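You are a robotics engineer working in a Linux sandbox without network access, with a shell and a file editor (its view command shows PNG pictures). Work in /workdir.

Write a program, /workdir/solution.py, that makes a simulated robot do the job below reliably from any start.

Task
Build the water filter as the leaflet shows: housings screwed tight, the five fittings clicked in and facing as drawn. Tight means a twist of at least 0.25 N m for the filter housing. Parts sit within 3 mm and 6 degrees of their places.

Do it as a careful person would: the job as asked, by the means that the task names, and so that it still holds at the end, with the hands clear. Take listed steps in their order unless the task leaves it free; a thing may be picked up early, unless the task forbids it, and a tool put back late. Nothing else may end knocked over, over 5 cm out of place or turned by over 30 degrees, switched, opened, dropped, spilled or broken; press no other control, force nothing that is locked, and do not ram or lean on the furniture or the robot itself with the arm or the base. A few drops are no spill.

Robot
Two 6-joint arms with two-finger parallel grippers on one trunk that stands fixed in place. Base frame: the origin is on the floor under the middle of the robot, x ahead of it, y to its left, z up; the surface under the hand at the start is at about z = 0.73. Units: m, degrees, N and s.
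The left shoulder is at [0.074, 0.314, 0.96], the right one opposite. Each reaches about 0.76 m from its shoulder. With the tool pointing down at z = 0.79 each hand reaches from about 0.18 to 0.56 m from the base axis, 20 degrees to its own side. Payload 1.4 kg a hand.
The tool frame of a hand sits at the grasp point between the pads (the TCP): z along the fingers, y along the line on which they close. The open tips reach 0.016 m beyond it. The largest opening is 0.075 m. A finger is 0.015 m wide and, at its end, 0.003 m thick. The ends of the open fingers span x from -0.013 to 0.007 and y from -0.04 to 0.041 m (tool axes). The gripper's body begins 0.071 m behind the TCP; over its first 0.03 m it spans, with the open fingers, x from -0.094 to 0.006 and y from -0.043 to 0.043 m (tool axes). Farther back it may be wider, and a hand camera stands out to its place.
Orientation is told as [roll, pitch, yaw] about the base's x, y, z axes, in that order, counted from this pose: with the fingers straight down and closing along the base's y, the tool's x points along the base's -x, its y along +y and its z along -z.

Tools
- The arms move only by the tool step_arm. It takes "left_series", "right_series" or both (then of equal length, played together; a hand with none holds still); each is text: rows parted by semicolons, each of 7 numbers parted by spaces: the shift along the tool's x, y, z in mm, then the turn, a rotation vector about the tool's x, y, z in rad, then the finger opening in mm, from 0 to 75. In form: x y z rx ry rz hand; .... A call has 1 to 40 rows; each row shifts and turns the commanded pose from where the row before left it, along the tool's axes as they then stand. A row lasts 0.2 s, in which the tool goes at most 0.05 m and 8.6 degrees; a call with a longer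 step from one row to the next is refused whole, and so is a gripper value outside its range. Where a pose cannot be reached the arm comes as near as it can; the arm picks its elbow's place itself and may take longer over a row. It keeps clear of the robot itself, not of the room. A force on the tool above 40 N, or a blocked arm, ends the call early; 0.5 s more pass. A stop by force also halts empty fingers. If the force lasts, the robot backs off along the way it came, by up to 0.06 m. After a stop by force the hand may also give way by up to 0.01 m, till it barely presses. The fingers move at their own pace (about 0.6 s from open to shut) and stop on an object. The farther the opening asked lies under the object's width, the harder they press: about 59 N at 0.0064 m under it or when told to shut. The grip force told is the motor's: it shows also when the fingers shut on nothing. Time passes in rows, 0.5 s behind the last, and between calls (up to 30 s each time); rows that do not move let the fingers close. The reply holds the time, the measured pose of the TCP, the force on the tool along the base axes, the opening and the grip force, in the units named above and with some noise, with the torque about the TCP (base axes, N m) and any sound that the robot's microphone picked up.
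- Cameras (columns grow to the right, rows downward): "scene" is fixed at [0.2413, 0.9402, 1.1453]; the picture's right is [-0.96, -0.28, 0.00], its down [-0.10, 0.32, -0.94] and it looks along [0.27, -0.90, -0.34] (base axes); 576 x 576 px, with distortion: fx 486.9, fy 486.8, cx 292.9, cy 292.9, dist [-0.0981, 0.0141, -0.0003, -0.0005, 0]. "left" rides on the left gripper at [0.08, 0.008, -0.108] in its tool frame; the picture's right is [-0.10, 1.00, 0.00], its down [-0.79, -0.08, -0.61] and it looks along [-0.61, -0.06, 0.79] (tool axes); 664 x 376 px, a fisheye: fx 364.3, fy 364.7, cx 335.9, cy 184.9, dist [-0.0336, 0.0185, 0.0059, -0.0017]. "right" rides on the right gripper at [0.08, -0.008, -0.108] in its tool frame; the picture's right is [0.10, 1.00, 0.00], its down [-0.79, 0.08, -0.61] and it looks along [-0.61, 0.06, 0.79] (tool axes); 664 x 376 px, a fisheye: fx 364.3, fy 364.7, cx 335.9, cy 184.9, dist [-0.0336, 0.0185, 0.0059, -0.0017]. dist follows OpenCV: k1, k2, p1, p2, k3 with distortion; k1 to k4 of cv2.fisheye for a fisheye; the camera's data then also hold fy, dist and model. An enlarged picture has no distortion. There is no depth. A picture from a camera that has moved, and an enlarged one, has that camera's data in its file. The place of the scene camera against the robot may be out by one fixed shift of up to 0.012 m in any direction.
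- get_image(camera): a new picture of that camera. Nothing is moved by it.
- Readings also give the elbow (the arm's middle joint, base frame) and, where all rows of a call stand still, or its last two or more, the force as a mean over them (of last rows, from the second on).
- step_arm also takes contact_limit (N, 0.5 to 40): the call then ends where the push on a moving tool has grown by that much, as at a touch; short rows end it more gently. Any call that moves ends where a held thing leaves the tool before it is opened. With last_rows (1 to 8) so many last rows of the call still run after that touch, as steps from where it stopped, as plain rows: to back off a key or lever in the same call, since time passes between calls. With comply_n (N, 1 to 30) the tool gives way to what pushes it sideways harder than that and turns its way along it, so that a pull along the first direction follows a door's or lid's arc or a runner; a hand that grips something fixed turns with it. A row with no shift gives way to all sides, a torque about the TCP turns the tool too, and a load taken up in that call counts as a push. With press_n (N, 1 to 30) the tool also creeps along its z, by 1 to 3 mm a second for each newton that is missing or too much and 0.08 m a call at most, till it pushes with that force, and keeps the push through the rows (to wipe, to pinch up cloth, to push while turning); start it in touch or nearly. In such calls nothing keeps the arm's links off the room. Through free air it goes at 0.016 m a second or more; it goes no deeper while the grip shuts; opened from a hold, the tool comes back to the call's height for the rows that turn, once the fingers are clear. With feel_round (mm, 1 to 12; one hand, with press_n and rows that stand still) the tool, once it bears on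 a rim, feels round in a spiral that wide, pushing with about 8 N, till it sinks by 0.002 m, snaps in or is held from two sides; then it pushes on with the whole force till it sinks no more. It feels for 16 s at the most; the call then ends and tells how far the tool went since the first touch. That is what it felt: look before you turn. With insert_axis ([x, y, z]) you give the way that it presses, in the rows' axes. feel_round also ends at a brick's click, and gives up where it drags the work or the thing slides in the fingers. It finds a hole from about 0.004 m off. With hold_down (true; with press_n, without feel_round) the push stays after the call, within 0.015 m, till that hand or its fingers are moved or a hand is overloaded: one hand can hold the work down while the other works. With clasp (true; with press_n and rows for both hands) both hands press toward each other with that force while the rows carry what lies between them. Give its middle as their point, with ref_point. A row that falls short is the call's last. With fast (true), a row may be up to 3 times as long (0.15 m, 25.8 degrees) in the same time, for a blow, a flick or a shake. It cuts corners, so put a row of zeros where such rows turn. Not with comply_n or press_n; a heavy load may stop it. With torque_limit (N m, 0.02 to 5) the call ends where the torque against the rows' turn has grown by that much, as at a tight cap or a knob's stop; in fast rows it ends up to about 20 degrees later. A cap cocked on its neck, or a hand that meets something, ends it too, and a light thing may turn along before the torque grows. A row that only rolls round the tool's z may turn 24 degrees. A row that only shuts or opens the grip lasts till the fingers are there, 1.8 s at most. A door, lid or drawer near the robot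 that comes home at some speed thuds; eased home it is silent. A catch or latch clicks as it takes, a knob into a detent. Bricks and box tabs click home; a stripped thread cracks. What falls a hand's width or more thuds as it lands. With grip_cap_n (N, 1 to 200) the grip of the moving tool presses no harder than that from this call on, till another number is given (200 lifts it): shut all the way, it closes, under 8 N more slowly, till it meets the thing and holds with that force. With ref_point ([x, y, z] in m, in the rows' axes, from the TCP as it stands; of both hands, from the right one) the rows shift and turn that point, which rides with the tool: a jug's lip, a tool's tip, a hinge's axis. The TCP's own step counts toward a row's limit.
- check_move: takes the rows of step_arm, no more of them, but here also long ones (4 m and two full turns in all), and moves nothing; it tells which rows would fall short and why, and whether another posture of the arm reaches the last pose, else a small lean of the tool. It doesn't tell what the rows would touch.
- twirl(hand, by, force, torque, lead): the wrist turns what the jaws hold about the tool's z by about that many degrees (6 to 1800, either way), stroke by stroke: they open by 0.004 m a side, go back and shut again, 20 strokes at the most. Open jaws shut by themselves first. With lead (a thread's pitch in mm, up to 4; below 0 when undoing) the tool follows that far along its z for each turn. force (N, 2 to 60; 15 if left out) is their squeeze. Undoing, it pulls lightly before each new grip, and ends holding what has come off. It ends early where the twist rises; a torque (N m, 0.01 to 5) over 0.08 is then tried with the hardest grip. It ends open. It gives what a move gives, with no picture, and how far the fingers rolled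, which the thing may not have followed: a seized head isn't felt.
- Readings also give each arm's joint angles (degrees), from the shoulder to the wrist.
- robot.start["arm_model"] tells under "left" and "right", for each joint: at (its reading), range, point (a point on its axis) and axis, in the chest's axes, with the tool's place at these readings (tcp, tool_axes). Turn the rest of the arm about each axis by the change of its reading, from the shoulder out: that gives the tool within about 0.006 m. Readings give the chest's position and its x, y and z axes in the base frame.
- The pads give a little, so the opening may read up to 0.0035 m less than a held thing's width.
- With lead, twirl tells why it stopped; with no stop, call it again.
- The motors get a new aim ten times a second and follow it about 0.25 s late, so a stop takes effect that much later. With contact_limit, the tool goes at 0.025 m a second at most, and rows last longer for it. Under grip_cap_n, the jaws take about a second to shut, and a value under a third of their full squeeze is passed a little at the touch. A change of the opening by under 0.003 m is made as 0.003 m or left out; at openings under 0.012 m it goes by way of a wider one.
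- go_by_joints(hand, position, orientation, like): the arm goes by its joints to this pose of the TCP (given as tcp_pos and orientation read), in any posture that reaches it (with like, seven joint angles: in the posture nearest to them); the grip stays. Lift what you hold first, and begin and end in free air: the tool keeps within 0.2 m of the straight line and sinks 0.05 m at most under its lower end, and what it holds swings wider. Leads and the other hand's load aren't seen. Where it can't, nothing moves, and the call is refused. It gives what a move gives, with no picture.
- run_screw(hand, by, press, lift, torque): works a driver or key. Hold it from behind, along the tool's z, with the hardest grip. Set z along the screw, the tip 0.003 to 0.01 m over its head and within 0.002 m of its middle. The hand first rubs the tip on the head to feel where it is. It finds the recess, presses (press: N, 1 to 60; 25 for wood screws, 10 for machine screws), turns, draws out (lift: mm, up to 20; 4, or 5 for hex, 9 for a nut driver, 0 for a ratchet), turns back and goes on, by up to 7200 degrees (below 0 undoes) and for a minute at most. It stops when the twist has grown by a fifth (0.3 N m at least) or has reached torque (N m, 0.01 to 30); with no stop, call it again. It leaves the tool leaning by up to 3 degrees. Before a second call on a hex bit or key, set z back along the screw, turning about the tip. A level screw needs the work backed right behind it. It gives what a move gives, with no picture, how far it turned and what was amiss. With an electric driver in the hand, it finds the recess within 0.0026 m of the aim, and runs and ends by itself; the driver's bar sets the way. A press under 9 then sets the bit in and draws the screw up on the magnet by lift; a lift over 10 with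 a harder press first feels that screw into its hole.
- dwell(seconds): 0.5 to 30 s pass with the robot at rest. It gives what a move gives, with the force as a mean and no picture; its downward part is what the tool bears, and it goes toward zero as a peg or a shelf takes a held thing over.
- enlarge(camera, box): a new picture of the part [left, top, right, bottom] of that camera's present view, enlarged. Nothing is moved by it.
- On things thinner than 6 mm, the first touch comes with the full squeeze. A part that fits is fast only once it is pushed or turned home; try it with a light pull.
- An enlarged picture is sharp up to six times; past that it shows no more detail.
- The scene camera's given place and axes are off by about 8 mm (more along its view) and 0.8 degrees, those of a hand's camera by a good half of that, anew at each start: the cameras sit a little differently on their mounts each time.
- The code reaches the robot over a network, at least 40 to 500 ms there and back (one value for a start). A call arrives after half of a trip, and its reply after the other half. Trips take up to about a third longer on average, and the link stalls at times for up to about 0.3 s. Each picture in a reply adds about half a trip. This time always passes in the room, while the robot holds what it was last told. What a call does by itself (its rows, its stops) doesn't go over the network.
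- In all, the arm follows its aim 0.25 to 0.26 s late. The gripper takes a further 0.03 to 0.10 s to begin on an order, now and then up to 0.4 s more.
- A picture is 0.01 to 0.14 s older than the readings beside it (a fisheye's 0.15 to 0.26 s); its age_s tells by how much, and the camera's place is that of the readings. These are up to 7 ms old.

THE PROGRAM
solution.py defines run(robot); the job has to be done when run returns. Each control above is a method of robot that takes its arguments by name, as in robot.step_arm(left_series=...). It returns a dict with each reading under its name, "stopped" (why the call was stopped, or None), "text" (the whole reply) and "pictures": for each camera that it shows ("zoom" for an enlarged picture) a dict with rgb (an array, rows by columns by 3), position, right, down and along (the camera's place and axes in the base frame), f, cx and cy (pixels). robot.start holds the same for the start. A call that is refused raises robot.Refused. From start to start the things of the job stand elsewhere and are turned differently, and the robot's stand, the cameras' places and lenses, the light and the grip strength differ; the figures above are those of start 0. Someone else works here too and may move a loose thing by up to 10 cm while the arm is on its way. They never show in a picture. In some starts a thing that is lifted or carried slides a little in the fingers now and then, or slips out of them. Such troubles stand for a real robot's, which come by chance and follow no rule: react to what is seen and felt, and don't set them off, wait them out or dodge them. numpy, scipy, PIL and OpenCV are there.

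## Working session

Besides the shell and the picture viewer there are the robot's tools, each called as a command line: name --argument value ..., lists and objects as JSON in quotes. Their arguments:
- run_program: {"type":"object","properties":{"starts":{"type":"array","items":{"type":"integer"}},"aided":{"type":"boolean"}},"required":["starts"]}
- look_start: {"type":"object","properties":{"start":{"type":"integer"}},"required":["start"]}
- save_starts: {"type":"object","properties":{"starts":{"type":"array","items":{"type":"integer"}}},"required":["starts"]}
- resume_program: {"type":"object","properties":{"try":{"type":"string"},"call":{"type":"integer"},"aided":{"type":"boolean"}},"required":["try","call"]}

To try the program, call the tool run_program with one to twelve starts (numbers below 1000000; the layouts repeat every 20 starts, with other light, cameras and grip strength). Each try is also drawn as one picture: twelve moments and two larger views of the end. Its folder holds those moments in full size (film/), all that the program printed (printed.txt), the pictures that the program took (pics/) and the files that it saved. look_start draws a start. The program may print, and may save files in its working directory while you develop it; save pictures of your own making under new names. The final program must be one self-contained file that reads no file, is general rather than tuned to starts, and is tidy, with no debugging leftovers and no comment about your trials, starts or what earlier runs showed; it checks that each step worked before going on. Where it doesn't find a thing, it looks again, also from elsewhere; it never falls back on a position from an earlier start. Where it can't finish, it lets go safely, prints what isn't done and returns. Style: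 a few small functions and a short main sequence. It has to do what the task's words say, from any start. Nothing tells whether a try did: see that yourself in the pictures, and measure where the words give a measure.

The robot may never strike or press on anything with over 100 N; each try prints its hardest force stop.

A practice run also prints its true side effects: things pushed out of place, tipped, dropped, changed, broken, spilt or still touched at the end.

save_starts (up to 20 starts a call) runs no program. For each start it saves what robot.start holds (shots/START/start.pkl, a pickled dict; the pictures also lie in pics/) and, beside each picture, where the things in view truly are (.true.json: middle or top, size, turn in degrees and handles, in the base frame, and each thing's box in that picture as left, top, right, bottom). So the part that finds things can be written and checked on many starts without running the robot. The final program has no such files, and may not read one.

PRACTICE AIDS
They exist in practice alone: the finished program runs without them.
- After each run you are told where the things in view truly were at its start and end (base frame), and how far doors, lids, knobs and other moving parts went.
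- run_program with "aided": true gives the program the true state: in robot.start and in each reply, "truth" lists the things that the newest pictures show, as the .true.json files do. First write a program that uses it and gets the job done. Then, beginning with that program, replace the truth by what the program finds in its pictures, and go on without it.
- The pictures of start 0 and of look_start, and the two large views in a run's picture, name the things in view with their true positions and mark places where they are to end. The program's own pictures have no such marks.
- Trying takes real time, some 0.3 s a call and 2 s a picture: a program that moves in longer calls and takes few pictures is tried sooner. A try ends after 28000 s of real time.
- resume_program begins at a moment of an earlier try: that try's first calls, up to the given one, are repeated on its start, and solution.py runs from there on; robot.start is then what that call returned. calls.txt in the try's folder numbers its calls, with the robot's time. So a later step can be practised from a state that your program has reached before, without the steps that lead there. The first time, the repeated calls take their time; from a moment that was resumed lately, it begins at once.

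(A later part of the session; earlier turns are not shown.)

run_program --starts '[16]' --aided true

```text
start 16: the program ran to its end; ended at 5 s after 10 calls; force stops 0; side effects: none; picture: runs/003_start16/film.png
truly, at the start (base frame, m): sealing ring middle [0.395, 0.267, 0.755], turned -90.0 degrees; sediment cartridge middle [0.595, 0.345, 0.796], turned -90.0 degrees; centring cap middle [0.495, 0.265, 0.752], turned -90.0 degrees; sealing ring middle [0.395, 0.345, 0.755], turned -90.0 degrees; carbon cartridge middle [0.595, 0.425, 0.796], turned -90.0 degrees; centring cap middle [0.495, 0.345, 0.752], turned -90.0 degrees; sealing ring middle [0.395, 0.423, 0.755], turned -90.0 degrees; resin cartridge middle [0.595, 0.265, 0.796], turned -90.0 degrees; centring cap middle [0.495, 0.425, 0.752], turned -90.0 degrees; top brace middle [0.38, 0.055, 0.751], turned -90.0 degrees; filter housing middle [0.595, -0.155, 0.811], turned -90.0 degrees; filter housing middle [0.595, -0.24, 0.811], turned -90.0 degrees; filter housing middle [0.595, -0.325, 0.811], turned -90.0 degrees; inlet elbow middle [0.385, -0.32, 0.77], turned -90.0 degrees; pressure gauge middle [0.385, -0.265, 0.766], turned -90.0 degrees; drain stopper middle [0.385, -0.14, 0.763], turned -90.0 degrees
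truly, at the end (base frame, m): sealing ring middle [0.395, 0.267, 0.755], turned -90.0 degrees; sediment cartridge middle [0.595, 0.345, 0.796], turned -90.0 degrees; centring cap middle [0.495, 0.265, 0.752], turned -90.0 degrees; sealing ring middle [0.395, 0.345, 0.755], turned -90.0 degrees; carbon cartridge middle [0.595, 0.425, 0.796], turned -90.0 degrees; centring cap middle [0.495, 0.345, 0.752], turned -90.0 degrees; sealing ring middle [0.395, 0.423, 0.755], turned -90.0 degrees; resin cartridge middle [0.595, 0.265, 0.796], turned -90.0 degrees; centring cap middle [0.495, 0.425, 0.752], turned -90.0 degrees; top brace middle [0.38, 0.055, 0.751], turned -90.0 degrees; filter housing middle [0.595, -0.155, 0.811], turned -90.0 degrees; filter housing middle [0.595, -0.24, 0.811], turned -90.0 degrees; filter housing middle [0.595, -0.325, 0.811], turned -90.0 degrees; inlet elbow middle [0.385, -0.32, 0.77], turned -90.0 degrees; pressure gauge middle [0.385, -0.265, 0.766], turned -90.0 degrees; drain stopper middle [0.385, -0.14, 0.763], turned -90.0 degrees
 2319.4, 'cx': 1316.4, 'cy': 487.4, 'age_s': 0.094, 'rgb': (576, 576, 3)}
4.69 times; it has an f, cx and cy of its own {'position': array([0.0326, 0.8088, 1.086 ]), 'right': array([-0.828 , -0.5607,  0.    ]), 'down': array([-0.1561,  0.2305, -0.9605]), 'along': array([ 0.5386, -0.7953, -0.2783]), 'f': 2416.1, 'cx': 871.4, 'cy': 516.1, 'age_s': 0.123, 'rgb': (576, 576, 3)}
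4.54 times; it has an f, cx and cy of its own {'position': array([0.0326, 0.8088, 1.086 ]), 'right': array([-0.828 , -0.5607,  0.    ]), 'down': array([-0.1561,  0.2305, -0.9605]), 'along': array([ 0.5386, -0.7953, -0.2783]), 'f': 2335.3, 'cx': 1275.0, 'cy': 161.0, 'age_s': 0.119, 'rgb': (576, 576, 3)}
4.04 times; it has an f, cx and cy of its own {'position': array([0.0326, 0.8088, 1.086 ]), 'right': array([-0.828 , -0.5607,  0.    ]), 'down': array([-0.1561,  0.2305, -0.9605]), 'along': array([ 0.5386, -0.7953, -0.2783]), 'f': 2078.3, 'cx': 749.3, 'cy': 176.5, 'age_s': 0.101, 'rgb': (576, 576, 3)}
4.09 times; it has an f, cx and cy of its own {'position': array([0.0326, 0.8088, 1.086 ]), 'right': array([-0.828 , -0.5607,  0.    ]), 'down': array([-0.1561,  0.2305, -0.9605]), 'along': array([ 0.5386, -0.7953, -0.2783]), 'f': 2107.8, 'cx': 258.5, 'cy': 155.8, 'age_s': 0.11, 'rgb': (576, 576, 3)}
4.69 times; it has an f, cx and cy of its own {'position': array([0.0326, 0.8088, 1.086 ]), 'right': array([-0.828 , -0.5607,  0.    ]), 'down': array([-0.1561,  0.2305, -0.9605]), 'along': array([ 0.5386, -0.7953, -0.2783]), 'f': 2416.1, 'cx': -315.5, 'cy': 325.6, 'age_s': 0.118, 'rgb': (576, 576, 3)}
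4.31 times; it has an f, cx and cy of its own {'position': array([0.0326, 0.8088, 1.086 ]), 'right': array([-0.828 , -0.5607,  0.    ]), 'down': array([-0.1561,  0.2305, -0.9605]), 'along': array([ 0.5386, -0.7953, -0.2783]), 'f': 2221.4, 'cx': 804.2, 'cy': -29.1, 'age_s': 0.121, 'rgb': (576, 576, 3)}
3.79 times; it has an f, cx and cy of its own {'position': array([0.0326, 0.8088, 1.086 ]), 'right': array([-0.828 , -0.5607,  0.    ]), 'down': array([-0.1561,  0.2305, -0.9605]), 'along': array([ 0.5386, -0.7953, -0.2783]), 'f': 1952.5, 'cx': 356.8, 'cy': -141.7, 'age_s': 0.096, 'rgb': (576, 576, 3)}
5.19 times; it has an f, cx and cy of its own {'position': array([0.0326, 0.8088, 1.086 ]), 'right': array([-0.828 , -0.5607,  0.    ]), 'down': array([-0.1561,  0.2305, -0.9605]), 'along': array([ 0.5386, -0.7953, -0.2783]), 'f': 2671.0, 'cx': -88.7, 'cy': 381.3, 'age_s': 0.098, 'rgb': (576, 576, 3)}
```

```bash
cd /workdir; ls -R runs/003_start16; head -c 5000 runs/003_start16/printed.txt; cat runs/003_start16/calls.txt
```

```text
runs/003_start16:
calls.txt
film
film.png
pics
printed.txt
solution.py

runs/003_start16/film:
00_0s.png
01_0s.png
02_0s.png
03_0s.png
04_0s.png
05_0s.png
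06_5s.png
07_5s.png
08_5s.png
09_5s.png
10_5s.png
11_5s.png

runs/003_start16/pics:
000_left.json
000_left.png
000_right.json
000_right.png
000_scene.json
000_scene.png
001_zoom.json
001_zoom.png
002_zoom.json
002_zoom.png
003_zoom.json
003_zoom.png
004_zoom.json
004_zoom.png
005_zoom.json
005_zoom.png
006_zoom.json
006_zoom.png
007_zoom.json
007_zoom.png
008_zoom.json
008_zoom.png
009_zoom.json
009_zoom.png
010_zoom.json
010_zoom.png
['Refused', '_answer', '_n', 'start']
dict_keys(['stopped', 'text', 'clock', 'left_tcp_pos', 'left_orientation', 'left_ft_force', 'left_moment', 'left_width', 'left_finger_force', 'left_joint angles', 'left_elbow', 'right_tcp_pos', 'right_orientation', 'right_ft_force', 'right_moment', 'right_width', 'right_finger_force', 'right_joint angles', 'right_elbow', 'chest position', 'chest axes', 'truth', 'pictures', 'arm_model'])
[{'name': 'sealing ring', 'centre': [0.395, 0.267, 0.755], 'size': [0.057, 0.057, 0.005], 'yaw': -90.0, 'tilt': 0, 'foot_top_z': [0.753, 0.758]}, {'name': 'sediment cartridge', 'centre': [0.595, 0.345, 0.796], 'size': [0.034, 0.034, 0.102], 'yaw': -90.0, 'tilt': 0, 'foot_top_z': [0.745, 0.847]}, {'name': 'centring cap', 'centre': [0.495, 0.265, 0.752], 'size': [0.04, 0.04, 0.015], 'yaw': -90.0, 'tilt': 0, 'foot_top_z': [0.745, 0.76]}, {'name': 'sealing ring', 'centre': [0.395, 0.345, 0.755], 'size': [0.057, 0.057, 0.005], 'yaw': -90.0, 'tilt': 0, 'foot_top_z': [0.753, 0.758]}, {'name': 'carbon cartridge', 'centre': [0.595, 0.425, 0.796], 'size': [0.034, 0.034, 0.102], 'yaw': -90.0, 'tilt': 0, 'foot_top_z': [0.745, 0.847]}, {'name': 'centring cap', 'centre': [0.495, 0.345, 0.752], 'size': [0.04, 0.04, 0.015], 'yaw': -90.0, 'tilt': 0, 'foot_top_z': [0.745, 0.76]}, {'name': 'sealing ring', 'centre': [0.395, 0.423, 0.755], 'size':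 [0.057, 0.057, 0.005], 'yaw': -90.0, 'tilt': 0, 'foot_top_z': [0.753, 0.758]}, {'name': 'resin cartridge', 'centre': [0.595, 0.265, 0.796], 'size': [0.034, 0.034, 0.102], 'yaw': -90.0, 'tilt': 0, 'foot_top_z': [0.745, 0.847]}, {'name': 'centring cap', 'centre': [0.495, 0.425, 0.752], 'size': [0.04, 0.04, 0.015], 'yaw': -90.0, 'tilt': 0, 'foot_top_z': [0.745, 0.76]}, {'name': 'top brace', 'centre': [0.38, 0.055, 0.751], 'size': [0.21, 0.028, 0.012], 'yaw': -90.0, 'tilt': 0, 'foot_top_z': [0.745, 0.757]}, {'name': 'filter housing', 'centre': [0.595, -0.155, 0.811], 'size': [0.055, 0.055, 0.132], 'yaw': -90.0, 'tilt': 0, 'foot_top_z': [0.745, 0.877]}, {'name': 'filter housing', 'centre': [0.595, -0.24, 0.811], 'size': [0.055, 0.055, 0.132], 'yaw': -90.0, 'tilt': 0, 'foot_top_z': [0.745, 0.877]}, {'name': 'filter housing', 'centre': [0.595, -0.325, 0.811], 'size': [0.055, 0.055, 0.132], 'yaw': -90.0, 'tilt': 0, 'foot_top_z': [0.745, 0.877]}, {'name': 'inlet elbow', 'centre': [0.385, -0.32, 0.77], 'size': [0.039, 0.02, 0.046], 'yaw': -90.0, 'tilt': 0, 'foot_top_z': [0.747, 0.793]}, {'name': 'pressure gauge', 'centre': [0.385, -0.265, 0.766], 'size': [0.038, 0.038, 0.038], 'yaw': -90.0, 'tilt': 0, 'foot_top_z': [0.747, 0.785]}, {'name': 'drain stopper', 'centre': [0.385, -0.14, 0.763], 'size': [0.022, 0.022, 0.032], 'yaw': -90.0, 'tilt': 0, 'foot_top_z': [0.747, 0.779]}]
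2.31 times; it has an f, cx and cy of its own {'position': array([0.0326, 0.8088, 1.086 ]), 'right': array([-0.828 , -0.5607,  0.    ]), 'down': array([-0.1561,  0.2305, -0.9605]), 'along': array([ 0.5386, -0.7953, -0.2783]), 'f': 1188.7, 'cx': 675.0, 'cy': 294.7, 'age_s': 0.116, 'rgb': (576, 576, 3)}
4.50 times; it has an f, cx and cy of its own {'position': array([0.0326, 0.8088, 1.086 ]), 'right': array([-0.828 , -0.5607,  0.    ]), 'down': array([-0.1561,  0.2305, -0.9605]), 'along': array([ 0.5386, -0.7953, -0.2783]), 'f': 2319.4, 'cx': 1316.4, 'cy': 487.4, 'age_s': 0.094, 'rgb': (576, 576, 3)}
4.69 times; it has an f, cx and cy of its own {'position': array([0.0326, 0.8088, 1.086 ]), 'right': array([-0.828 , -0.5607,  0.    ]), 'down': array([-0.1561,  0.2305, -0.9605]), 'along': array([ 0.5386, -0.7953, -0.2783]), 'f': 2416.1, 'cx': 871.4, 'cy': 516.1, 'age_s': 0.123, 'rgb': (576, 576, 3)}
4.54 times; it has an f, cx and cy of its own {'position': array([0.0326, 0.8088, 1.086 ]), 'right': array([-0.828 , -0.5607,  0.    ]), 'down': array([-0.1561,  0.2305, -0.9605]), 'along': array([ 0.5386, -0.7953, -0.2783]), 'f': 2335.3, 'cx': 1275.0, 'cy': 161.0, 'age_s': 0.119, 'rgb': (576, 576, 3)}
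4.04 times; it has an f, cx and cy of its own {'position': array([0.0326, 0.8088, 1.086 ]), 'right': array([-0.828 , -0.5607,  0.    ]), 'down': array([-0.1561,  0.2305, -0.9605]), 'along': array([ 0.5386, -0.7953, -0.2783]), 'f': 2078.3, 'cx': 749.3, 'cy': 176.5, 'age_s': 0.101, 'rgb': (576, 576, 3)}
4.09 times; it has an f, cx and cy of its own {'position': array([0.0326, 0.8088, 1.086 ]), 'right': array([-0.828 , -0.5607,  0.    ]), 'down': array([-0.1561,  0.2305, -0.9605]), 'along': array([ 0.5386, -0.7953, -0.2783]), 'f': 2107.8, 'cx': 258.5, 'cy': 155.8, 'age_s': 0.11, 'rgb': (576, 576, 3)}
4.69 times; it has an f, cx and cy of its own {'position': array([0.0326, 0.8088, 1.086 ]), 'right': array([-0.828 , -0.5607,  0.    ]), 'down': array([-0.1561,  0.2305, -0.9605]), 'along': array([ 0.5386, -0.7953, -0.2783]), 'f': 2416.1, 'cx': -315.5, 'cy': 325.6, 'age_s': 0.118, 'rgb': (576, 576, 3)}
4.31 times; it has an f, cx and cy of its own {'position': array([0.0326, 0.8088, 1.086 ]), 'right': array([-0.828 , -0.1 0.2 s enlarge
2 0.7 s enlarge
3 1.2 s enlarge
4 1.8 s enlarge
5 2.3 s enlarge
6 2.8 s enlarge
7 3.3 s enlarge
8 3.8 s enlarge
9 4.3 s enlarge
10 4.8 s enlarge
```

```bash
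cd /workdir; mkdir -p dev; cat > dev/mont.py <<'E'
#!/usr/bin/env python3
import sys
from PIL import Image, ImageDraw
# usage: mont.py out cols scale files...
out,cols,scale=sys.argv[1],int(sys.argv[2]),float(sys.argv[3])
fs=sys.argv[4:]
ims=[Image.open(f).convert('RGB') for f in fs]
ims=[i.resize((int(i.width*scale),int(i.height*scale)),Image.LANCZOS) for i in ims]
w=max(i.width for i in ims);h=max(i.height for i in ims)
rows=(len(ims)+cols-1)//cols
M=Image.new('RGB',(w*cols,h*rows))
for k,i in enumerate(ims):
    d=ImageDraw.Draw(i); d.text((3,3),fs[k].split('/')[-1],fill=(255,0,255))
    M.paste(i,(w*(k%cols),h*(k//cols)))
M.save(out)
E
chmod +x dev/mont.py; dev/mont.py /tmp/m.png 2 1.6 runs/003_start16/pics/00[2-5]_zoom.png; dev/mont.py /tmp/m2.png 3 1.1 runs/003_start16/pics/00[16-9]_zoom.png runs/003_start16/pics/010_zoom.png
```

```text
(no output)
```

View /tmp/m.png

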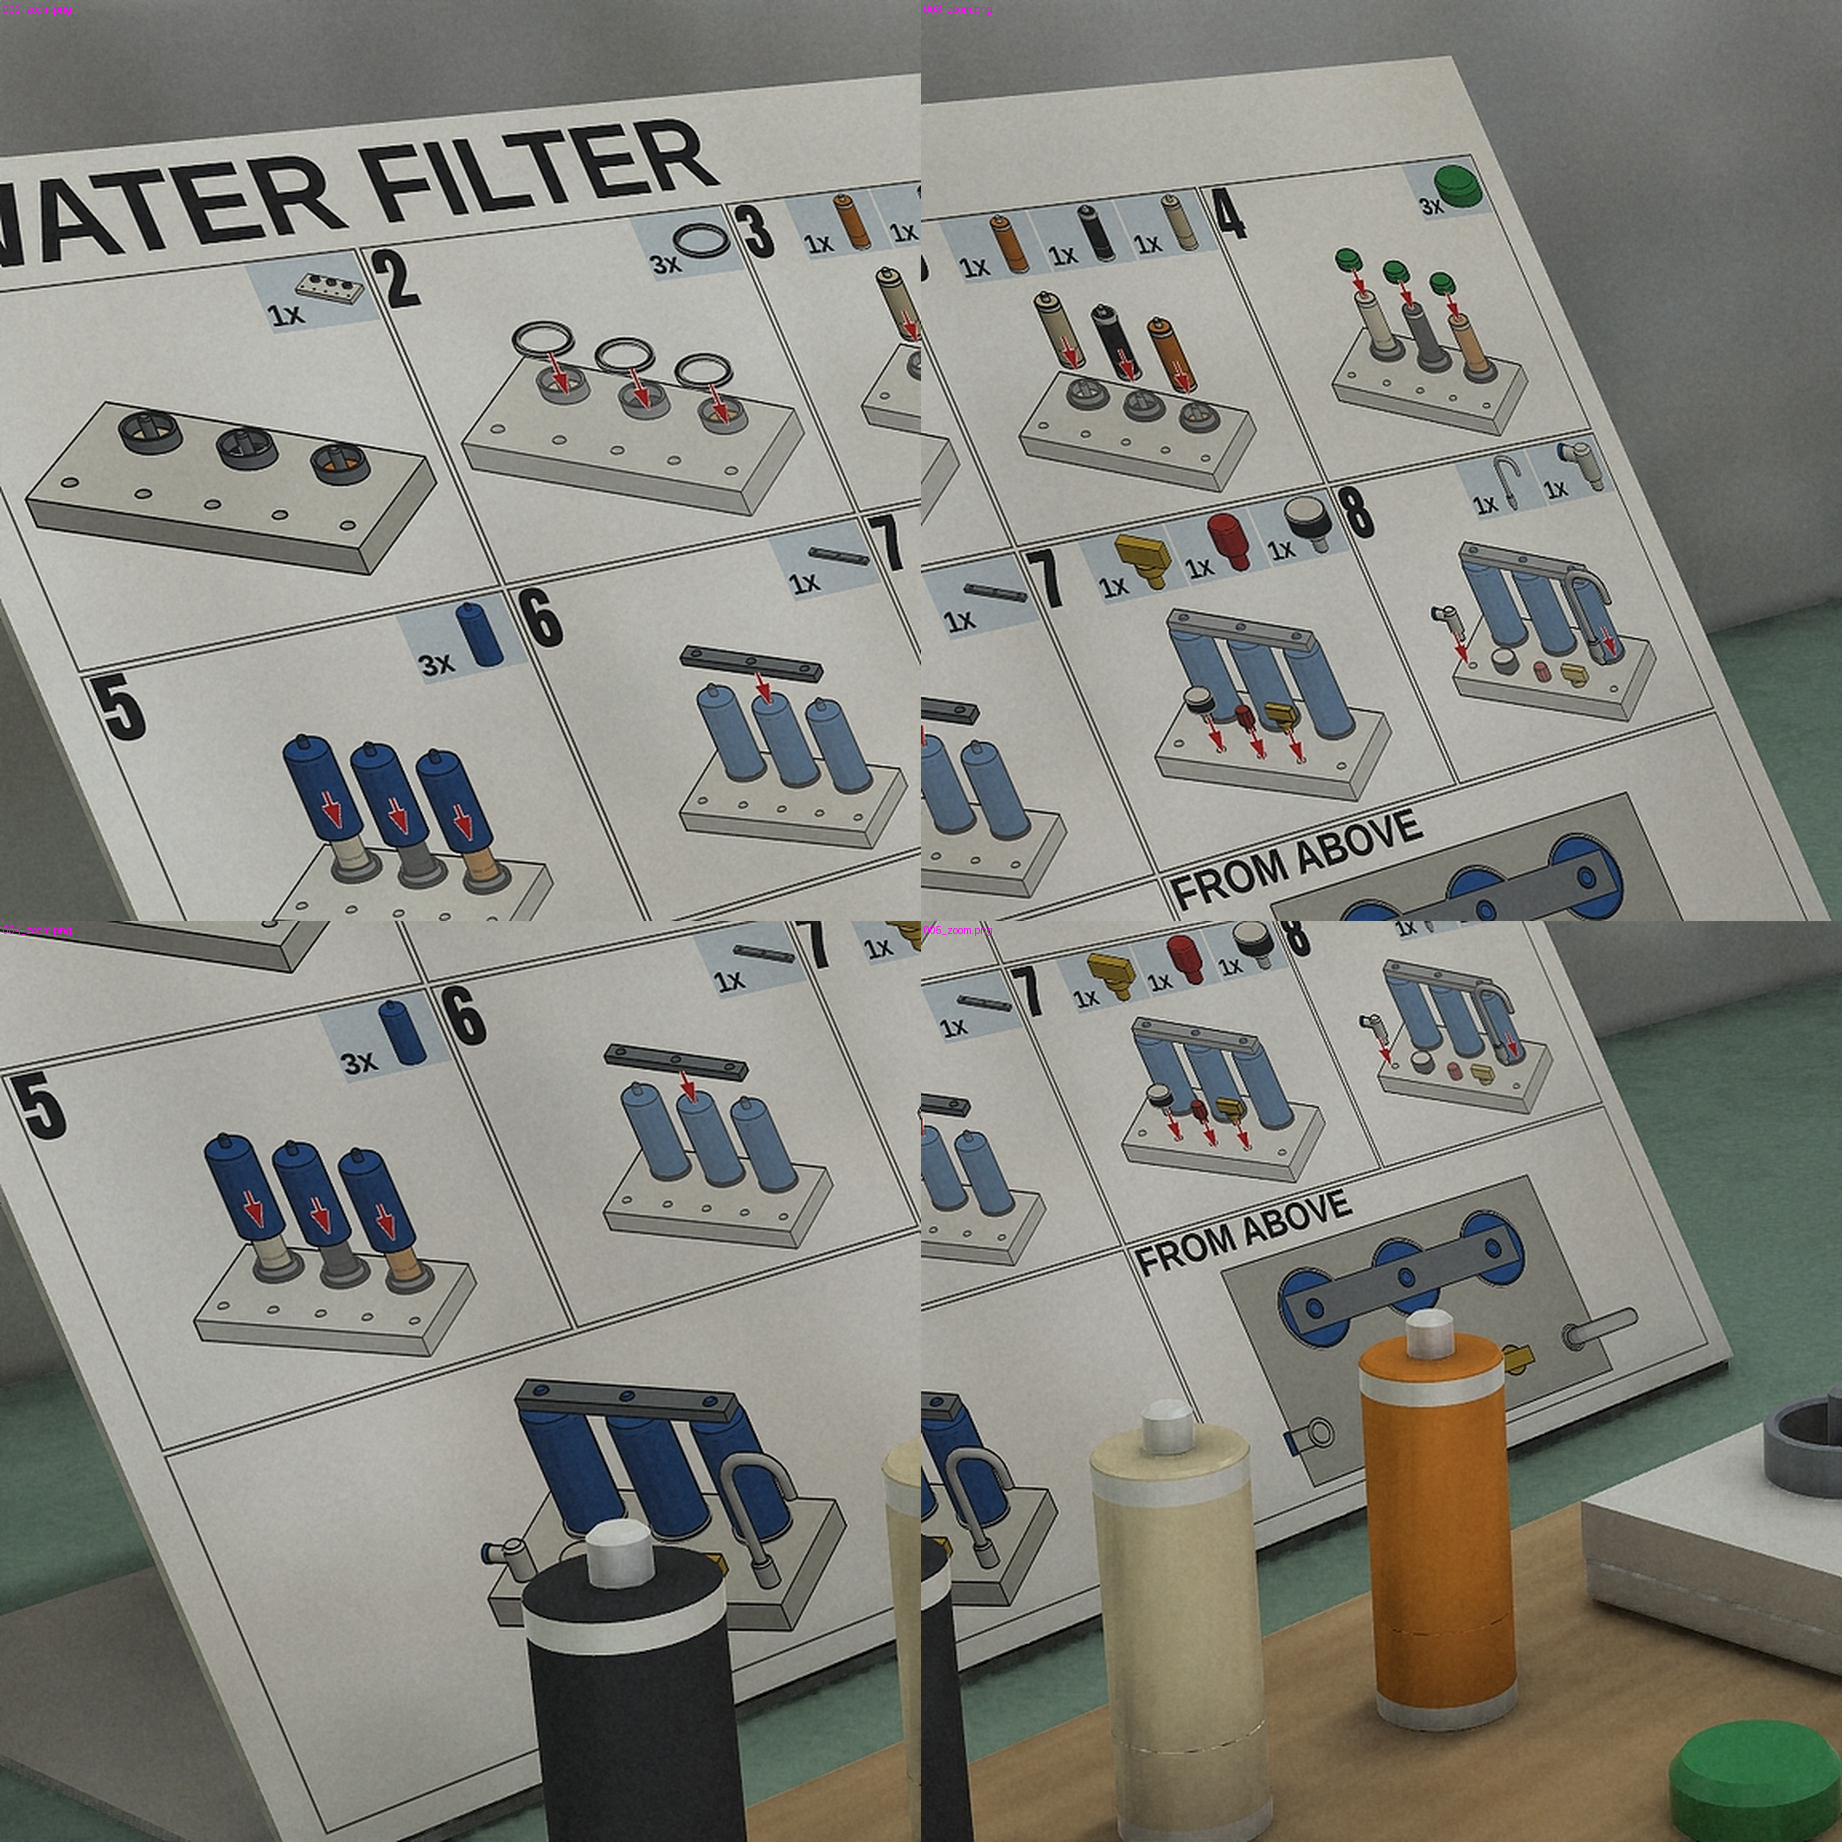

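View /tmp/m2.png

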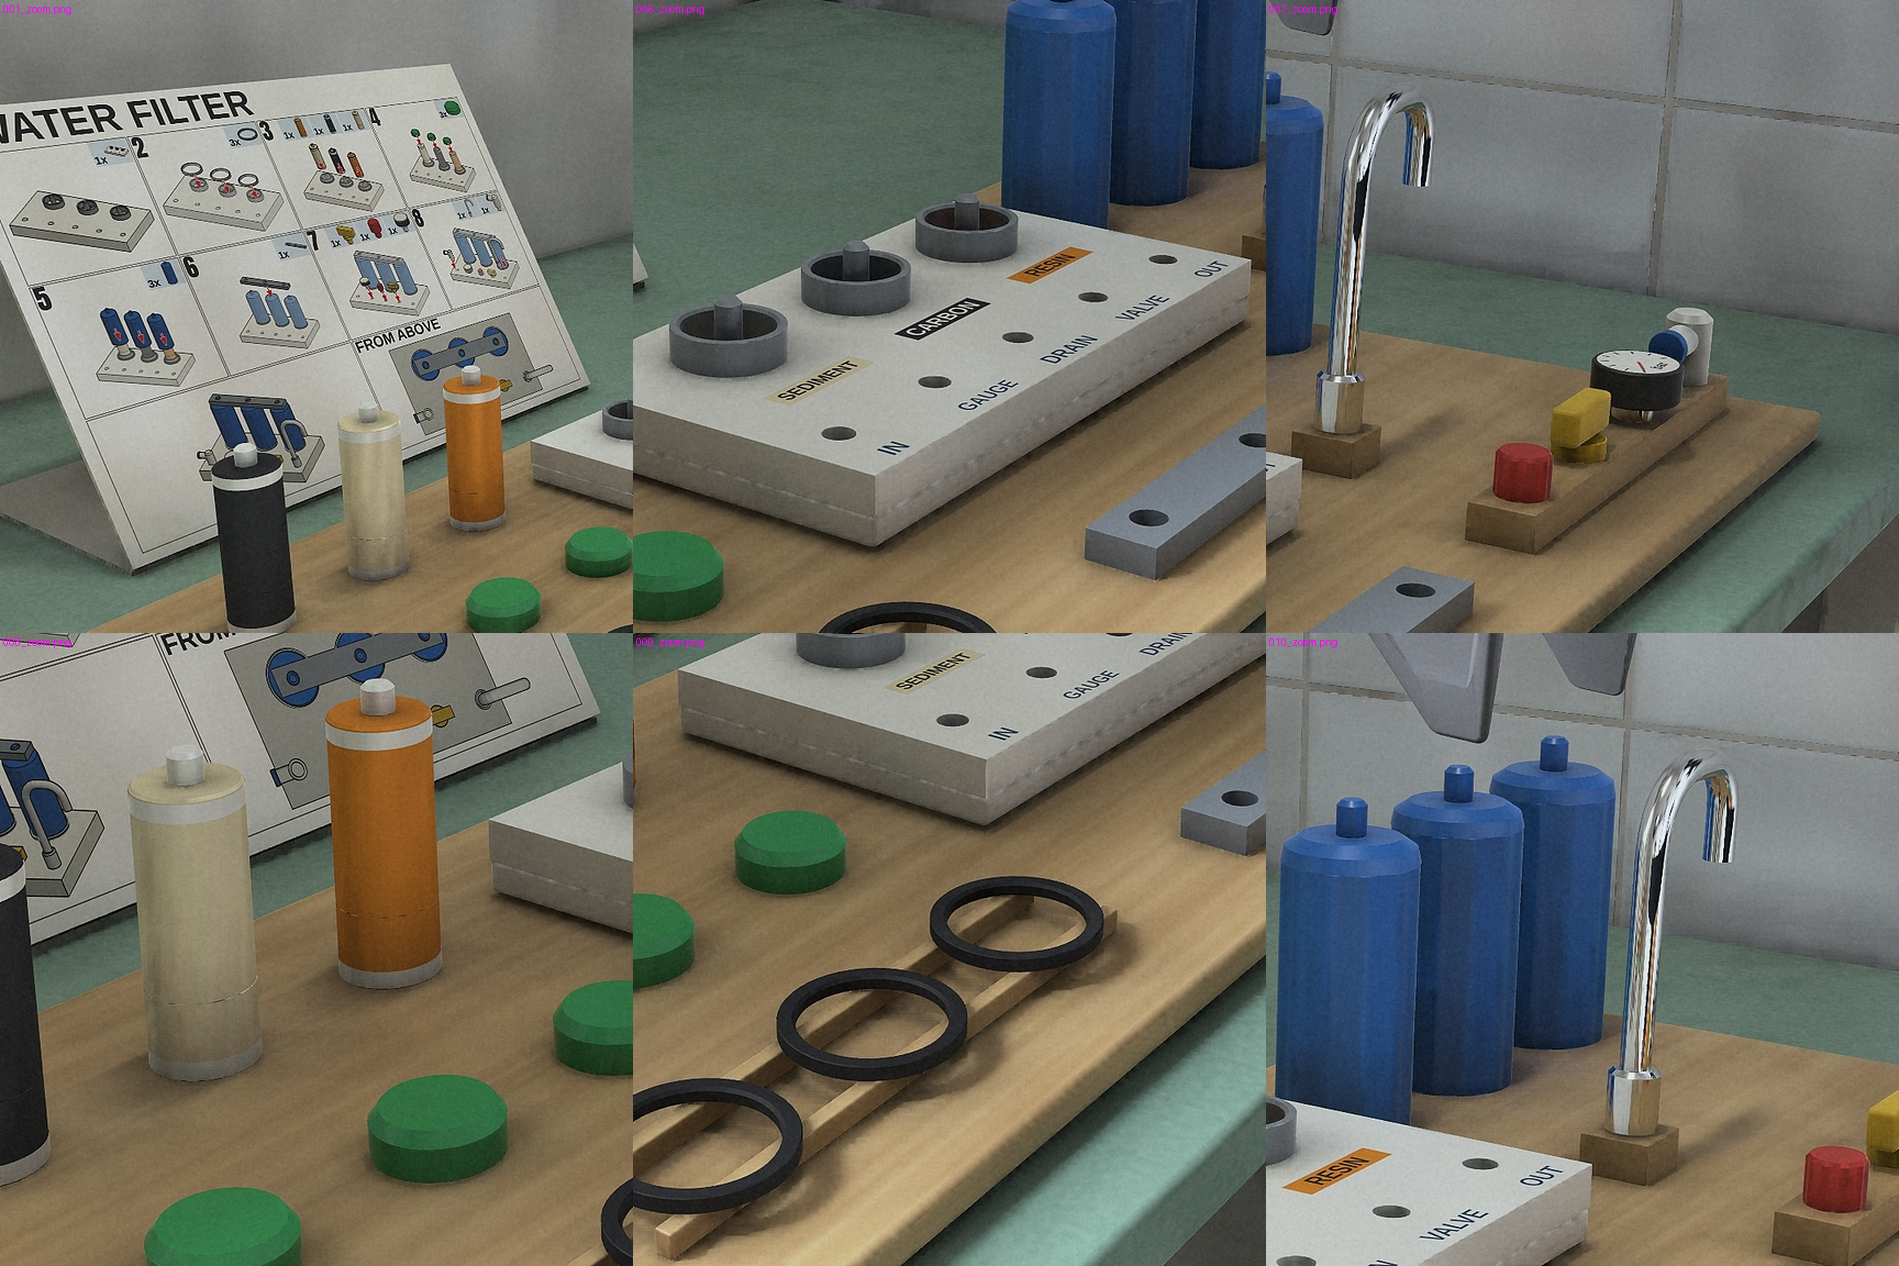

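```bash
cd /workdir; cat > solution.py <<'E'
import numpy as np
def run(robot):
    for box in ([185,115,285,215],[110,140,210,240],[205,215,345,305],[215,225,290,300],[270,220,345,295],[335,185,445,295],[335,240,445,330],[110,230,220,360],[230,290,340,350]):
        r=robot.enlarge(camera='scene',box=box)
        print(r['text'][:10], [ (t['name'],t['centre'],t['size'],t['yaw']) for t in r.get('truth',[])])
    r=robot.step_arm(left_series='0 0 0 0 0 0 75')
    print(r.keys(), r['pictures'].keys()); print(r['text'])
    r=robot.check_move(left_series='-300 0 0 0 0 0 75')
    print(r.keys()); print(r['text'])
    r=robot.get_image(camera='left')
    print(r.keys(), r['pictures'].keys()); print(r['text'])
    r=robot.dwell(seconds=0.5)
    print(r.keys(), r['pictures'].keys()); print(r['text'])
E
```

```text
(no output)
```

run_program --starts '[10]' --aided true

```text
start 10: the program ran to its end; ended at 4 s after 13 calls; force stops 0; side effects: none; picture: runs/004_start10/film.png
truly, at the start (base frame, m): sealing ring middle [0.395, 0.267, 0.755], turned -90.0 degrees; sediment cartridge middle [0.595, 0.345, 0.796], turned -90.0 degrees; centring cap middle [0.495, 0.265, 0.752], turned -90.0 degrees; sealing ring middle [0.395, 0.345, 0.755], turned -90.0 degrees; carbon cartridge middle [0.595, 0.425, 0.796], turned -90.0 degrees; centring cap middle [0.495, 0.345, 0.752], turned -90.0 degrees; sealing ring middle [0.395, 0.423, 0.755], turned -90.0 degrees; resin cartridge middle [0.595, 0.265, 0.796], turned -90.0 degrees; centring cap middle [0.495, 0.425, 0.752], turned -90.0 degrees; top brace middle [0.38, 0.055, 0.751], turned -90.0 degrees; filter housing middle [0.595, -0.155, 0.811], turned -90.0 degrees; filter housing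 middle [0.595, -0.24, 0.811], turned -90.0 degrees; filter housing middle [0.595, -0.325, 0.811], turned -90.0 degrees; inlet elbow middle [0.385, -0.32, 0.77], turned -90.0 degrees; pressure gauge middle [0.385, -0.265, 0.766], turned -90.0 degrees; drain stopper middle [0.385, -0.14, 0.763], turned -90.0 degrees
truly, at the end (base frame, m): sealing ring middle [0.395, 0.267, 0.755], turned -90.0 degrees; sediment cartridge middle [0.595, 0.345, 0.796], turned -90.0 degrees; centring cap middle [0.495, 0.265, 0.752], turned -90.0 degrees; sealing ring middle [0.395, 0.345, 0.755], turned -90.0 degrees; carbon cartridge middle [0.595, 0.425, 0.796], turned -90.0 degrees; centring cap middle [0.495, 0.345, 0.752], turned -90.0 degrees; sealing ring middle [0.395, 0.423, 0.755], turned -90.0 degrees; resin cartridge middle [0.595, 0.265, 0.796], turned -90.0 degrees; centring cap middle [0.495, 0.425, 0.752], turned -90.0 degrees; top brace middle [0.38, 0.055, 0.751], turned -90.0 degrees; filter housing middle [0.595, -0.155, 0.811], turned -90.0 degrees; filter housing middle [0.595, -0.24, 0.811], turned -90.0 degrees; filter housing middle [0.595, -0.325, 0.811], turned -90.0 degrees; inlet elbow middle [0.385, -0.32, 0.77], turned -90.0 degrees; pressure gauge middle [0.385, -0.265, 0.766], turned -90.0 degrees; drain stopper middle [0.385, -0.14, 0.763], turned -90.0 degrees
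's z of", 'chest position', 'chest axes', 'truth', 'pictures']) dict_keys([])
clock: 2.3
left_tcp_pos: [0.2243, 0.5017, 1.0007]
left_orientation: [0.9, 0.1, 0.2]
left_ft_force: [-0.1, -0.9, -0.1]
left_mean force: [0.19, -0.1, 0.19]
left_moment: [0.0, 0.01, -0.02]
left_width: 0.075
left_finger_force: 0.2
left_joint angles: [-43.7, 3.5, 0.0, 96.3, 79.6, 90.7, -43.5]
left_elbow: [0.086, 0.325, 1.2241]
right_tcp_pos: [0.2916, -0.4156, 0.971]
right_orientation: [-0.5, 0.3, -0.3]
right_ft_force: [0.2, 0.9, -0.7]
right_mean force: [-0.32, 0.33, -0.11]
right_moment: [-0.01, 0.0, -0.04]
right_width: 0.075
right_finger_force: 0.0
right_joint angles: [-22.5, 5.9, 0.0, 100.5, 73.7, 90.5, -22.2]
right_elbow: [0.1039, -0.318, 1.2232]
left joints allow a turn about the tool's z of: [70.0, -170.0]
chest position: [0.0001, 0.0001, 0.9601]
chest axes: [[1.0, 0.0, 0.0], [0.0, 1.0, 0.0], [0.0, 0.0, 1.0]]
dict_keys(['stopped', 'text', 'left hand would fall short', 'truth', 'pictures'])
left hand would fall short: row 1 (row 1: joint 4 at its end (1 is at the shoulder); short by 0.158 m and 0.0 degrees; no clear posture reaches the last pose from here; it does with the tool turned by [21.0, -21.0, 0.0] degrees about the base axes)
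dict_keys(['stopped', 'text', 'taken', 'truth', 'pictures']) dict_keys(['left'])
taken
dict_keys(['stopped', 'text', 'clock', 'left_tcp_pos', 'left_orientation', 'left_ft_force', 'left_mean force', 'left_moment', 'left_width', 'left_finger_force', 'left_joint angles', 'left_elbow', 'right_tcp_pos', 'right_orientation', 'right_ft_force', 'right_mean force', 'right_moment', 'right_width', 'right_finger_force', 'right_joint angles', 'right_elbow', 'chest position', 'chest axes', 'truth', 'pictures']) dict_keys([])
clock: 3.6
left_tcp_pos: [0.2243, 0.5017, 1.0007]
left_orientation: [0.9, 0.1, 0.2]
left_ft_force: [-0.1, 0.5, 0.6]
left_mean force: [0.02, 0.02, -0.15]
left_moment: [0.01, 0.03, -0.04]
left_width: 0.075
left_finger_force: 0.1
left_joint angles: [-43.7, 3.5, 0.0, 96.3, 79.6, 90.7, -43.5]
left_elbow: [0.086, 0.325, 1.2241]
right_tcp_pos: [0.2916, -0.4156, 0.971]
right_orientation: [-0.5, 0.3, -0.3]
right_ft_force: [1.3, -0.2, 0.2]
right_mean force: [-0.16, 0.13, 0.07]
right_moment: [0.02, 0.0, 0.02]
right_width: 0.075
right_finger_force: 0.0
right_joint angles: [-22.5, 5.9, 0.0, 100.5, 73.7, 90.5, -22.2]
right_elbow: [0.1039, -0.318, 1.2232]
chest position: [0.0001, 0.0001, 0.9601]
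chest axes: [[1.0, 0.0, 0.0], [0.0, 1.0, 0.0], [0.0, 0.0, 1.0]]
```

```bash
cd /workdir; head -9 runs/004_start10/printed.txt; dev/mont.py /tmp/m.png 3 1.1 runs/004_start10/pics/00[1-9]_zoom.png
```

```text
5.55 times [('sealing ring', [0.395, 0.267, 0.755], [0.057, 0.057, 0.005], -90.0), ('sediment cartridge', [0.595, 0.345, 0.796], [0.034, 0.034, 0.102], -90.0), ('centring cap', [0.495, 0.265, 0.752], [0.04, 0.04, 0.015], -90.0), ('sealing ring', [0.395, 0.345, 0.755], [0.057, 0.057, 0.005], -90.0), ('carbon cartridge', [0.595, 0.425, 0.796], [0.034, 0.034, 0.102], -90.0), ('centring cap', [0.495, 0.345, 0.752], [0.04, 0.04, 0.015], -90.0), ('sealing ring', [0.395, 0.423, 0.755], [0.057, 0.057, 0.005], -90.0), ('resin cartridge', [0.595, 0.265, 0.796], [0.034, 0.034, 0.102], -90.0), ('centring cap', [0.495, 0.425, 0.752], [0.04, 0.04, 0.015], -90.0), ('top brace', [0.38, 0.055, 0.751], [0.21, 0.028, 0.012], -90.0), ('filter housing', [0.595, -0.155, 0.811], [0.055, 0.055, 0.132], -90.0), ('filter housing', [0.595, -0.24, 0.811], [0.055, 0.055, 0.132], -90.0), ('filter housing', [0.595, -0.325, 0.811], [0.055, 0.055, 0.132], -90.0), ('inlet elbow', [0.385, -0.32, 0.77], [0.039, 0.02, 0.046], -90.0), ('pressure gauge', [0.385, -0.265, 0.766], [0.038, 0.038, 0.038], -90.0), ('drain stopper', [0.385, -0.14, 0.763], [0.022, 0.022, 0.032], -90.0)]
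5.48 times [('sealing ring', [0.395, 0.267, 0.755], [0.057, 0.057, 0.005], -90.0), ('sediment cartridge', [0.595, 0.345, 0.796], [0.034, 0.034, 0.102], -90.0), ('centring cap', [0.495, 0.265, 0.752], [0.04, 0.04, 0.015], -90.0), ('sealing ring', [0.395, 0.345, 0.755], [0.057, 0.057, 0.005], -90.0), ('carbon cartridge', [0.595, 0.425, 0.796], [0.034, 0.034, 0.102], -90.0), ('centring cap', [0.495, 0.345, 0.752], [0.04, 0.04, 0.015], -90.0), ('sealing ring', [0.395, 0.423, 0.755], [0.057, 0.057, 0.005], -90.0), ('resin cartridge', [0.595, 0.265, 0.796], [0.034, 0.034, 0.102], -90.0), ('centring cap', [0.495, 0.425, 0.752], [0.04, 0.04, 0.015], -90.0), ('top brace', [0.38, 0.055, 0.751], [0.21, 0.028, 0.012], -90.0), ('filter housing', [0.595, -0.155, 0.811], [0.055, 0.055, 0.132], -90.0), ('filter housing', [0.595, -0.24, 0.811], [0.055, 0.055, 0.132], -90.0), ('filter housing', [0.595, -0.325, 0.811], [0.055, 0.055, 0.132], -90.0), ('inlet elbow', [0.385, -0.32, 0.77], [0.039, 0.02, 0.046], -90.0), ('pressure gauge', [0.385, -0.265, 0.766], [0.038, 0.038, 0.038], -90.0), ('drain stopper', [0.385, -0.14, 0.763], [0.022, 0.022, 0.032], -90.0)]
4.09 times [('sealing ring', [0.395, 0.267, 0.755], [0.057, 0.057, 0.005], -90.0), ('sediment cartridge', [0.595, 0.345, 0.796], [0.034, 0.034, 0.102], -90.0), ('centring cap', [0.495, 0.265, 0.752], [0.04, 0.04, 0.015], -90.0), ('sealing ring', [0.395, 0.345, 0.755], [0.057, 0.057, 0.005], -90.0), ('carbon cartridge', [0.595, 0.425, 0.796], [0.034, 0.034, 0.102], -90.0), ('centring cap', [0.495, 0.345, 0.752], [0.04, 0.04, 0.015], -90.0), ('sealing ring', [0.395, 0.423, 0.755], [0.057, 0.057, 0.005], -90.0), ('resin cartridge', [0.595, 0.265, 0.796], [0.034, 0.034, 0.102], -90.0), ('centring cap', [0.495, 0.425, 0.752], [0.04, 0.04,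 0.015], -90.0), ('top brace', [0.38, 0.055, 0.751], [0.21, 0.028, 0.012], -90.0), ('filter housing', [0.595, -0.155, 0.811], [0.055, 0.055, 0.132], -90.0), ('filter housing', [0.595, -0.24, 0.811], [0.055, 0.055, 0.132], -90.0), ('filter housing', [0.595, -0.325, 0.811], [0.055, 0.055, 0.132], -90.0), ('inlet elbow', [0.385, -0.32, 0.77], [0.039, 0.02, 0.046], -90.0), ('pressure gauge', [0.385, -0.265, 0.766], [0.038, 0.038, 0.038], -90.0), ('drain stopper', [0.385, -0.14, 0.763], [0.022, 0.022, 0.032], -90.0)]
7.64 times [('sealing ring', [0.395, 0.267, 0.755], [0.057, 0.057, 0.005], -90.0), ('sediment cartridge', [0.595, 0.345, 0.796], [0.034, 0.034, 0.102], -90.0), ('centring cap', [0.495, 0.265, 0.752], [0.04, 0.04, 0.015], -90.0), ('sealing ring', [0.395, 0.345, 0.755], [0.057, 0.057, 0.005], -90.0), ('carbon cartridge', [0.595, 0.425, 0.796], [0.034, 0.034, 0.102], -90.0), ('centring cap', [0.495, 0.345, 0.752], [0.04, 0.04, 0.015], -90.0), ('sealing ring', [0.395, 0.423, 0.755], [0.057, 0.057, 0.005], -90.0), ('resin cartridge', [0.595, 0.265, 0.796], [0.034, 0.034, 0.102], -90.0), ('centring cap', [0.495, 0.425, 0.752], [0.04, 0.04, 0.015], -90.0), ('top brace', [0.38, 0.055, 0.751], [0.21, 0.028, 0.012], -90.0), ('filter housing', [0.595, -0.155, 0.811], [0.055, 0.055, 0.132], -90.0), ('filter housing', [0.595, -0.24, 0.811], [0.055, 0.055, 0.132], -90.0), ('filter housing', [0.595, -0.325, 0.811], [0.055, 0.055, 0.132], -90.0), ('inlet elbow', [0.385, -0.32, 0.77], [0.039, 0.02, 0.046], -90.0), ('pressure gauge', [0.385, -0.265, 0.766], [0.038, 0.038, 0.038], -90.0), ('drain stopper', [0.385, -0.14, 0.763], [0.022, 0.022, 0.032], -90.0)]
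7.65 times [('sealing ring', [0.395, 0.267, 0.755], [0.057, 0.057, 0.005], -90.0), ('sediment cartridge', [0.595, 0.345, 0.796], [0.034, 0.034, 0.102], -90.0), ('centring cap', [0.495, 0.265, 0.752], [0.04, 0.04, 0.015], -90.0), ('sealing ring', [0.395, 0.345, 0.755], [0.057, 0.057, 0.005], -90.0), ('carbon cartridge', [0.595, 0.425, 0.796], [0.034, 0.034, 0.102], -90.0), ('centring cap', [0.495, 0.345, 0.752], [0.04, 0.04, 0.015], -90.0), ('sealing ring', [0.395, 0.423, 0.755], [0.057, 0.057, 0.005], -90.0), ('resin cartridge', [0.595, 0.265, 0.796], [0.034, 0.034, 0.102], -90.0), ('centring cap', [0.495, 0.425, 0.752], [0.04, 0.04, 0.015], -90.0), ('top brace', [0.38, 0.055, 0.751], [0.21, 0.028, 0.012], -90.0), ('filter housing', [0.595, -0.155, 0.811], [0.055, 0.055, 0.132], -90.0), ('filter housing', [0.595, -0.24, 0.811], [0.055, 0.055, 0.132], -90.0), ('filter housing', [0.595, -0.325, 0.811], [0.055, 0.055, 0.132], -90.0), ('inlet elbow', [0.385, -0.32, 0.77], [0.039, 0.02, 0.046], -90.0), ('pressure gauge', [0.385, -0.265, 0.766], [0.038, 0.038, 0.038], -90.0), ('drain stopper', [0.385, -0.14, 0.763], [0.022, 0.022, 0.032], -90.0)]
5.10 times [('sealing ring', [0.395, 0.267, 0.755], [0.057, 0.057, 0.005], -90.0), ('sediment cartridge', [0.595, 0.345, 0.796], [0.034, 0.034, 0.102], -90.0), ('centring cap', [0.495, 0.265, 0.752], [0.04, 0.04, 0.015], -90.0), ('sealing ring', [0.395, 0.345, 0.755], [0.057, 0.057, 0.005], -90.0), ('carbon cartridge', [0.595, 0.425, 0.796], [0.034, 0.034, 0.102], -90.0), ('centring cap', [0.495, 0.345, 0.752], [0.04, 0.04, 0.015], -90.0), ('sealing ring', [0.395, 0.423, 0.755], [0.057, 0.057, 0.005], -90.0), ('resin cartridge', [0.595, 0.265, 0.796], [0.034, 0.034, 0.102], -90.0), ('centring cap', [0.495, 0.425, 0.752], [0.04, 0.04,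 0.015], -90.0), ('top brace', [0.38, 0.055, 0.751], [0.21, 0.028, 0.012], -90.0), ('filter housing', [0.595, -0.155, 0.811], [0.055, 0.055, 0.132], -90.0), ('filter housing', [0.595, -0.24, 0.811], [0.055, 0.055, 0.132], -90.0), ('filter housing', [0.595, -0.325, 0.811], [0.055, 0.055, 0.132], -90.0), ('inlet elbow', [0.385, -0.32, 0.77], [0.039, 0.02, 0.046], -90.0), ('pressure gauge', [0.385, -0.265, 0.766], [0.038, 0.038, 0.038], -90.0), ('drain stopper', [0.385, -0.14, 0.763], [0.022, 0.022, 0.032], -90.0)]
5.14 times [('sealing ring', [0.395, 0.267, 0.755], [0.057, 0.057, 0.005], -90.0), ('sediment cartridge', [0.595, 0.345, 0.796], [0.034, 0.034, 0.102], -90.0), ('centring cap', [0.495, 0.265, 0.752], [0.04, 0.04, 0.015], -90.0), ('sealing ring', [0.395, 0.345, 0.755], [0.057, 0.057, 0.005], -90.0), ('carbon cartridge', [0.595, 0.425, 0.796], [0.034, 0.034, 0.102], -90.0), ('centring cap', [0.495, 0.345, 0.752], [0.04, 0.04, 0.015], -90.0), ('sealing ring', [0.395, 0.423, 0.755], [0.057, 0.057, 0.005], -90.0), ('resin cartridge', [0.595, 0.265, 0.796], [0.034, 0.034, 0.102], -90.0), ('centring cap', [0.495, 0.425, 0.752], [0.04, 0.04, 0.015], -90.0), ('top brace', [0.38, 0.055, 0.751], [0.21, 0.028, 0.012], -90.0), ('filter housing', [0.595, -0.155, 0.811], [0.055, 0.055, 0.132], -90.0), ('filter housing', [0.595, -0.24, 0.811], [0.055, 0.055, 0.132], -90.0), ('filter housing', [0.595, -0.325, 0.811], [0.055, 0.055, 0.132], -90.0), ('inlet elbow', [0.385, -0.32, 0.77], [0.039, 0.02, 0.046], -90.0), ('pressure gauge', [0.385, -0.265, 0.766], [0.038, 0.038, 0.038], -90.0), ('drain stopper', [0.385, -0.14, 0.763], [0.022, 0.022, 0.032], -90.0)]
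4.34 times [('sealing ring', [0.395, 0.267, 0.755], [0.057, 0.057, 0.005], -90.0), ('sediment cartridge', [0.595, 0.345, 0.796], [0.034, 0.034, 0.102], -90.0), ('centring cap', [0.495, 0.265, 0.752], [0.04, 0.04, 0.015], -90.0), ('sealing ring', [0.395, 0.345, 0.755], [0.057, 0.057, 0.005], -90.0), ('carbon cartridge', [0.595, 0.425, 0.796], [0.034, 0.034, 0.102], -90.0), ('centring cap', [0.495, 0.345, 0.752], [0.04, 0.04, 0.015], -90.0), ('sealing ring', [0.395, 0.423, 0.755], [0.057, 0.057, 0.005], -90.0), ('resin cartridge', [0.595, 0.265, 0.796], [0.034, 0.034, 0.102], -90.0), ('centring cap', [0.495, 0.425, 0.752], [0.04, 0.04, 0.015], -90.0), ('top brace', [0.38, 0.055, 0.751], [0.21, 0.028, 0.012], -90.0), ('filter housing', [0.595, -0.155, 0.811], [0.055, 0.055, 0.132], -90.0), ('filter housing', [0.595, -0.24, 0.811], [0.055, 0.055, 0.132], -90.0), ('filter housing', [0.595, -0.325, 0.811], [0.055, 0.055, 0.132], -90.0), ('inlet elbow', [0.385, -0.32, 0.77], [0.039, 0.02, 0.046], -90.0), ('pressure gauge', [0.385, -0.265, 0.766], [0.038, 0.038, 0.038], -90.0), ('drain stopper', [0.385, -0.14, 0.763], [0.022, 0.022, 0.032], -90.0)]
5.22 times [('sealing ring', [0.395, 0.267, 0.755], [0.057, 0.057, 0.005], -90.0), ('sediment cartridge', [0.595, 0.345, 0.796], [0.034, 0.034, 0.102], -90.0), ('centring cap', [0.495, 0.265, 0.752], [0.04, 0.04, 0.015], -90.0), ('sealing ring', [0.395, 0.345, 0.755], [0.057, 0.057, 0.005], -90.0), ('carbon cartridge', [0.595, 0.425, 0.796], [0.034, 0.034, 0.102], -90.0), ('centring cap', [0.495, 0.345, 0.752], [0.04, 0.04, 0.015], -90.0), ('sealing ring', [0.395, 0.423, 0.755], [0.057, 0.057, 0.005], -90.0), ('resin cartridge', [0.595, 0.265, 0.796], [0.034, 0.034, 0.102], -90.0), ('centring cap', [0.495, 0.425, 0.752], [0.04, 0.04,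 0.015], -90.0), ('top brace', [0.38, 0.055, 0.751], [0.21, 0.028, 0.012], -90.0), ('filter housing', [0.595, -0.155, 0.811], [0.055, 0.055, 0.132], -90.0), ('filter housing', [0.595, -0.24, 0.811], [0.055, 0.055, 0.132], -90.0), ('filter housing', [0.595, -0.325, 0.811], [0.055, 0.055, 0.132], -90.0), ('inlet elbow', [0.385, -0.32, 0.77], [0.039, 0.02, 0.046], -90.0), ('pressure gauge', [0.385, -0.265, 0.766], [0.038, 0.038, 0.038], -90.0), ('drain stopper', [0.385, -0.14, 0.763], [0.022, 0.022, 0.032], -90.0)]
```

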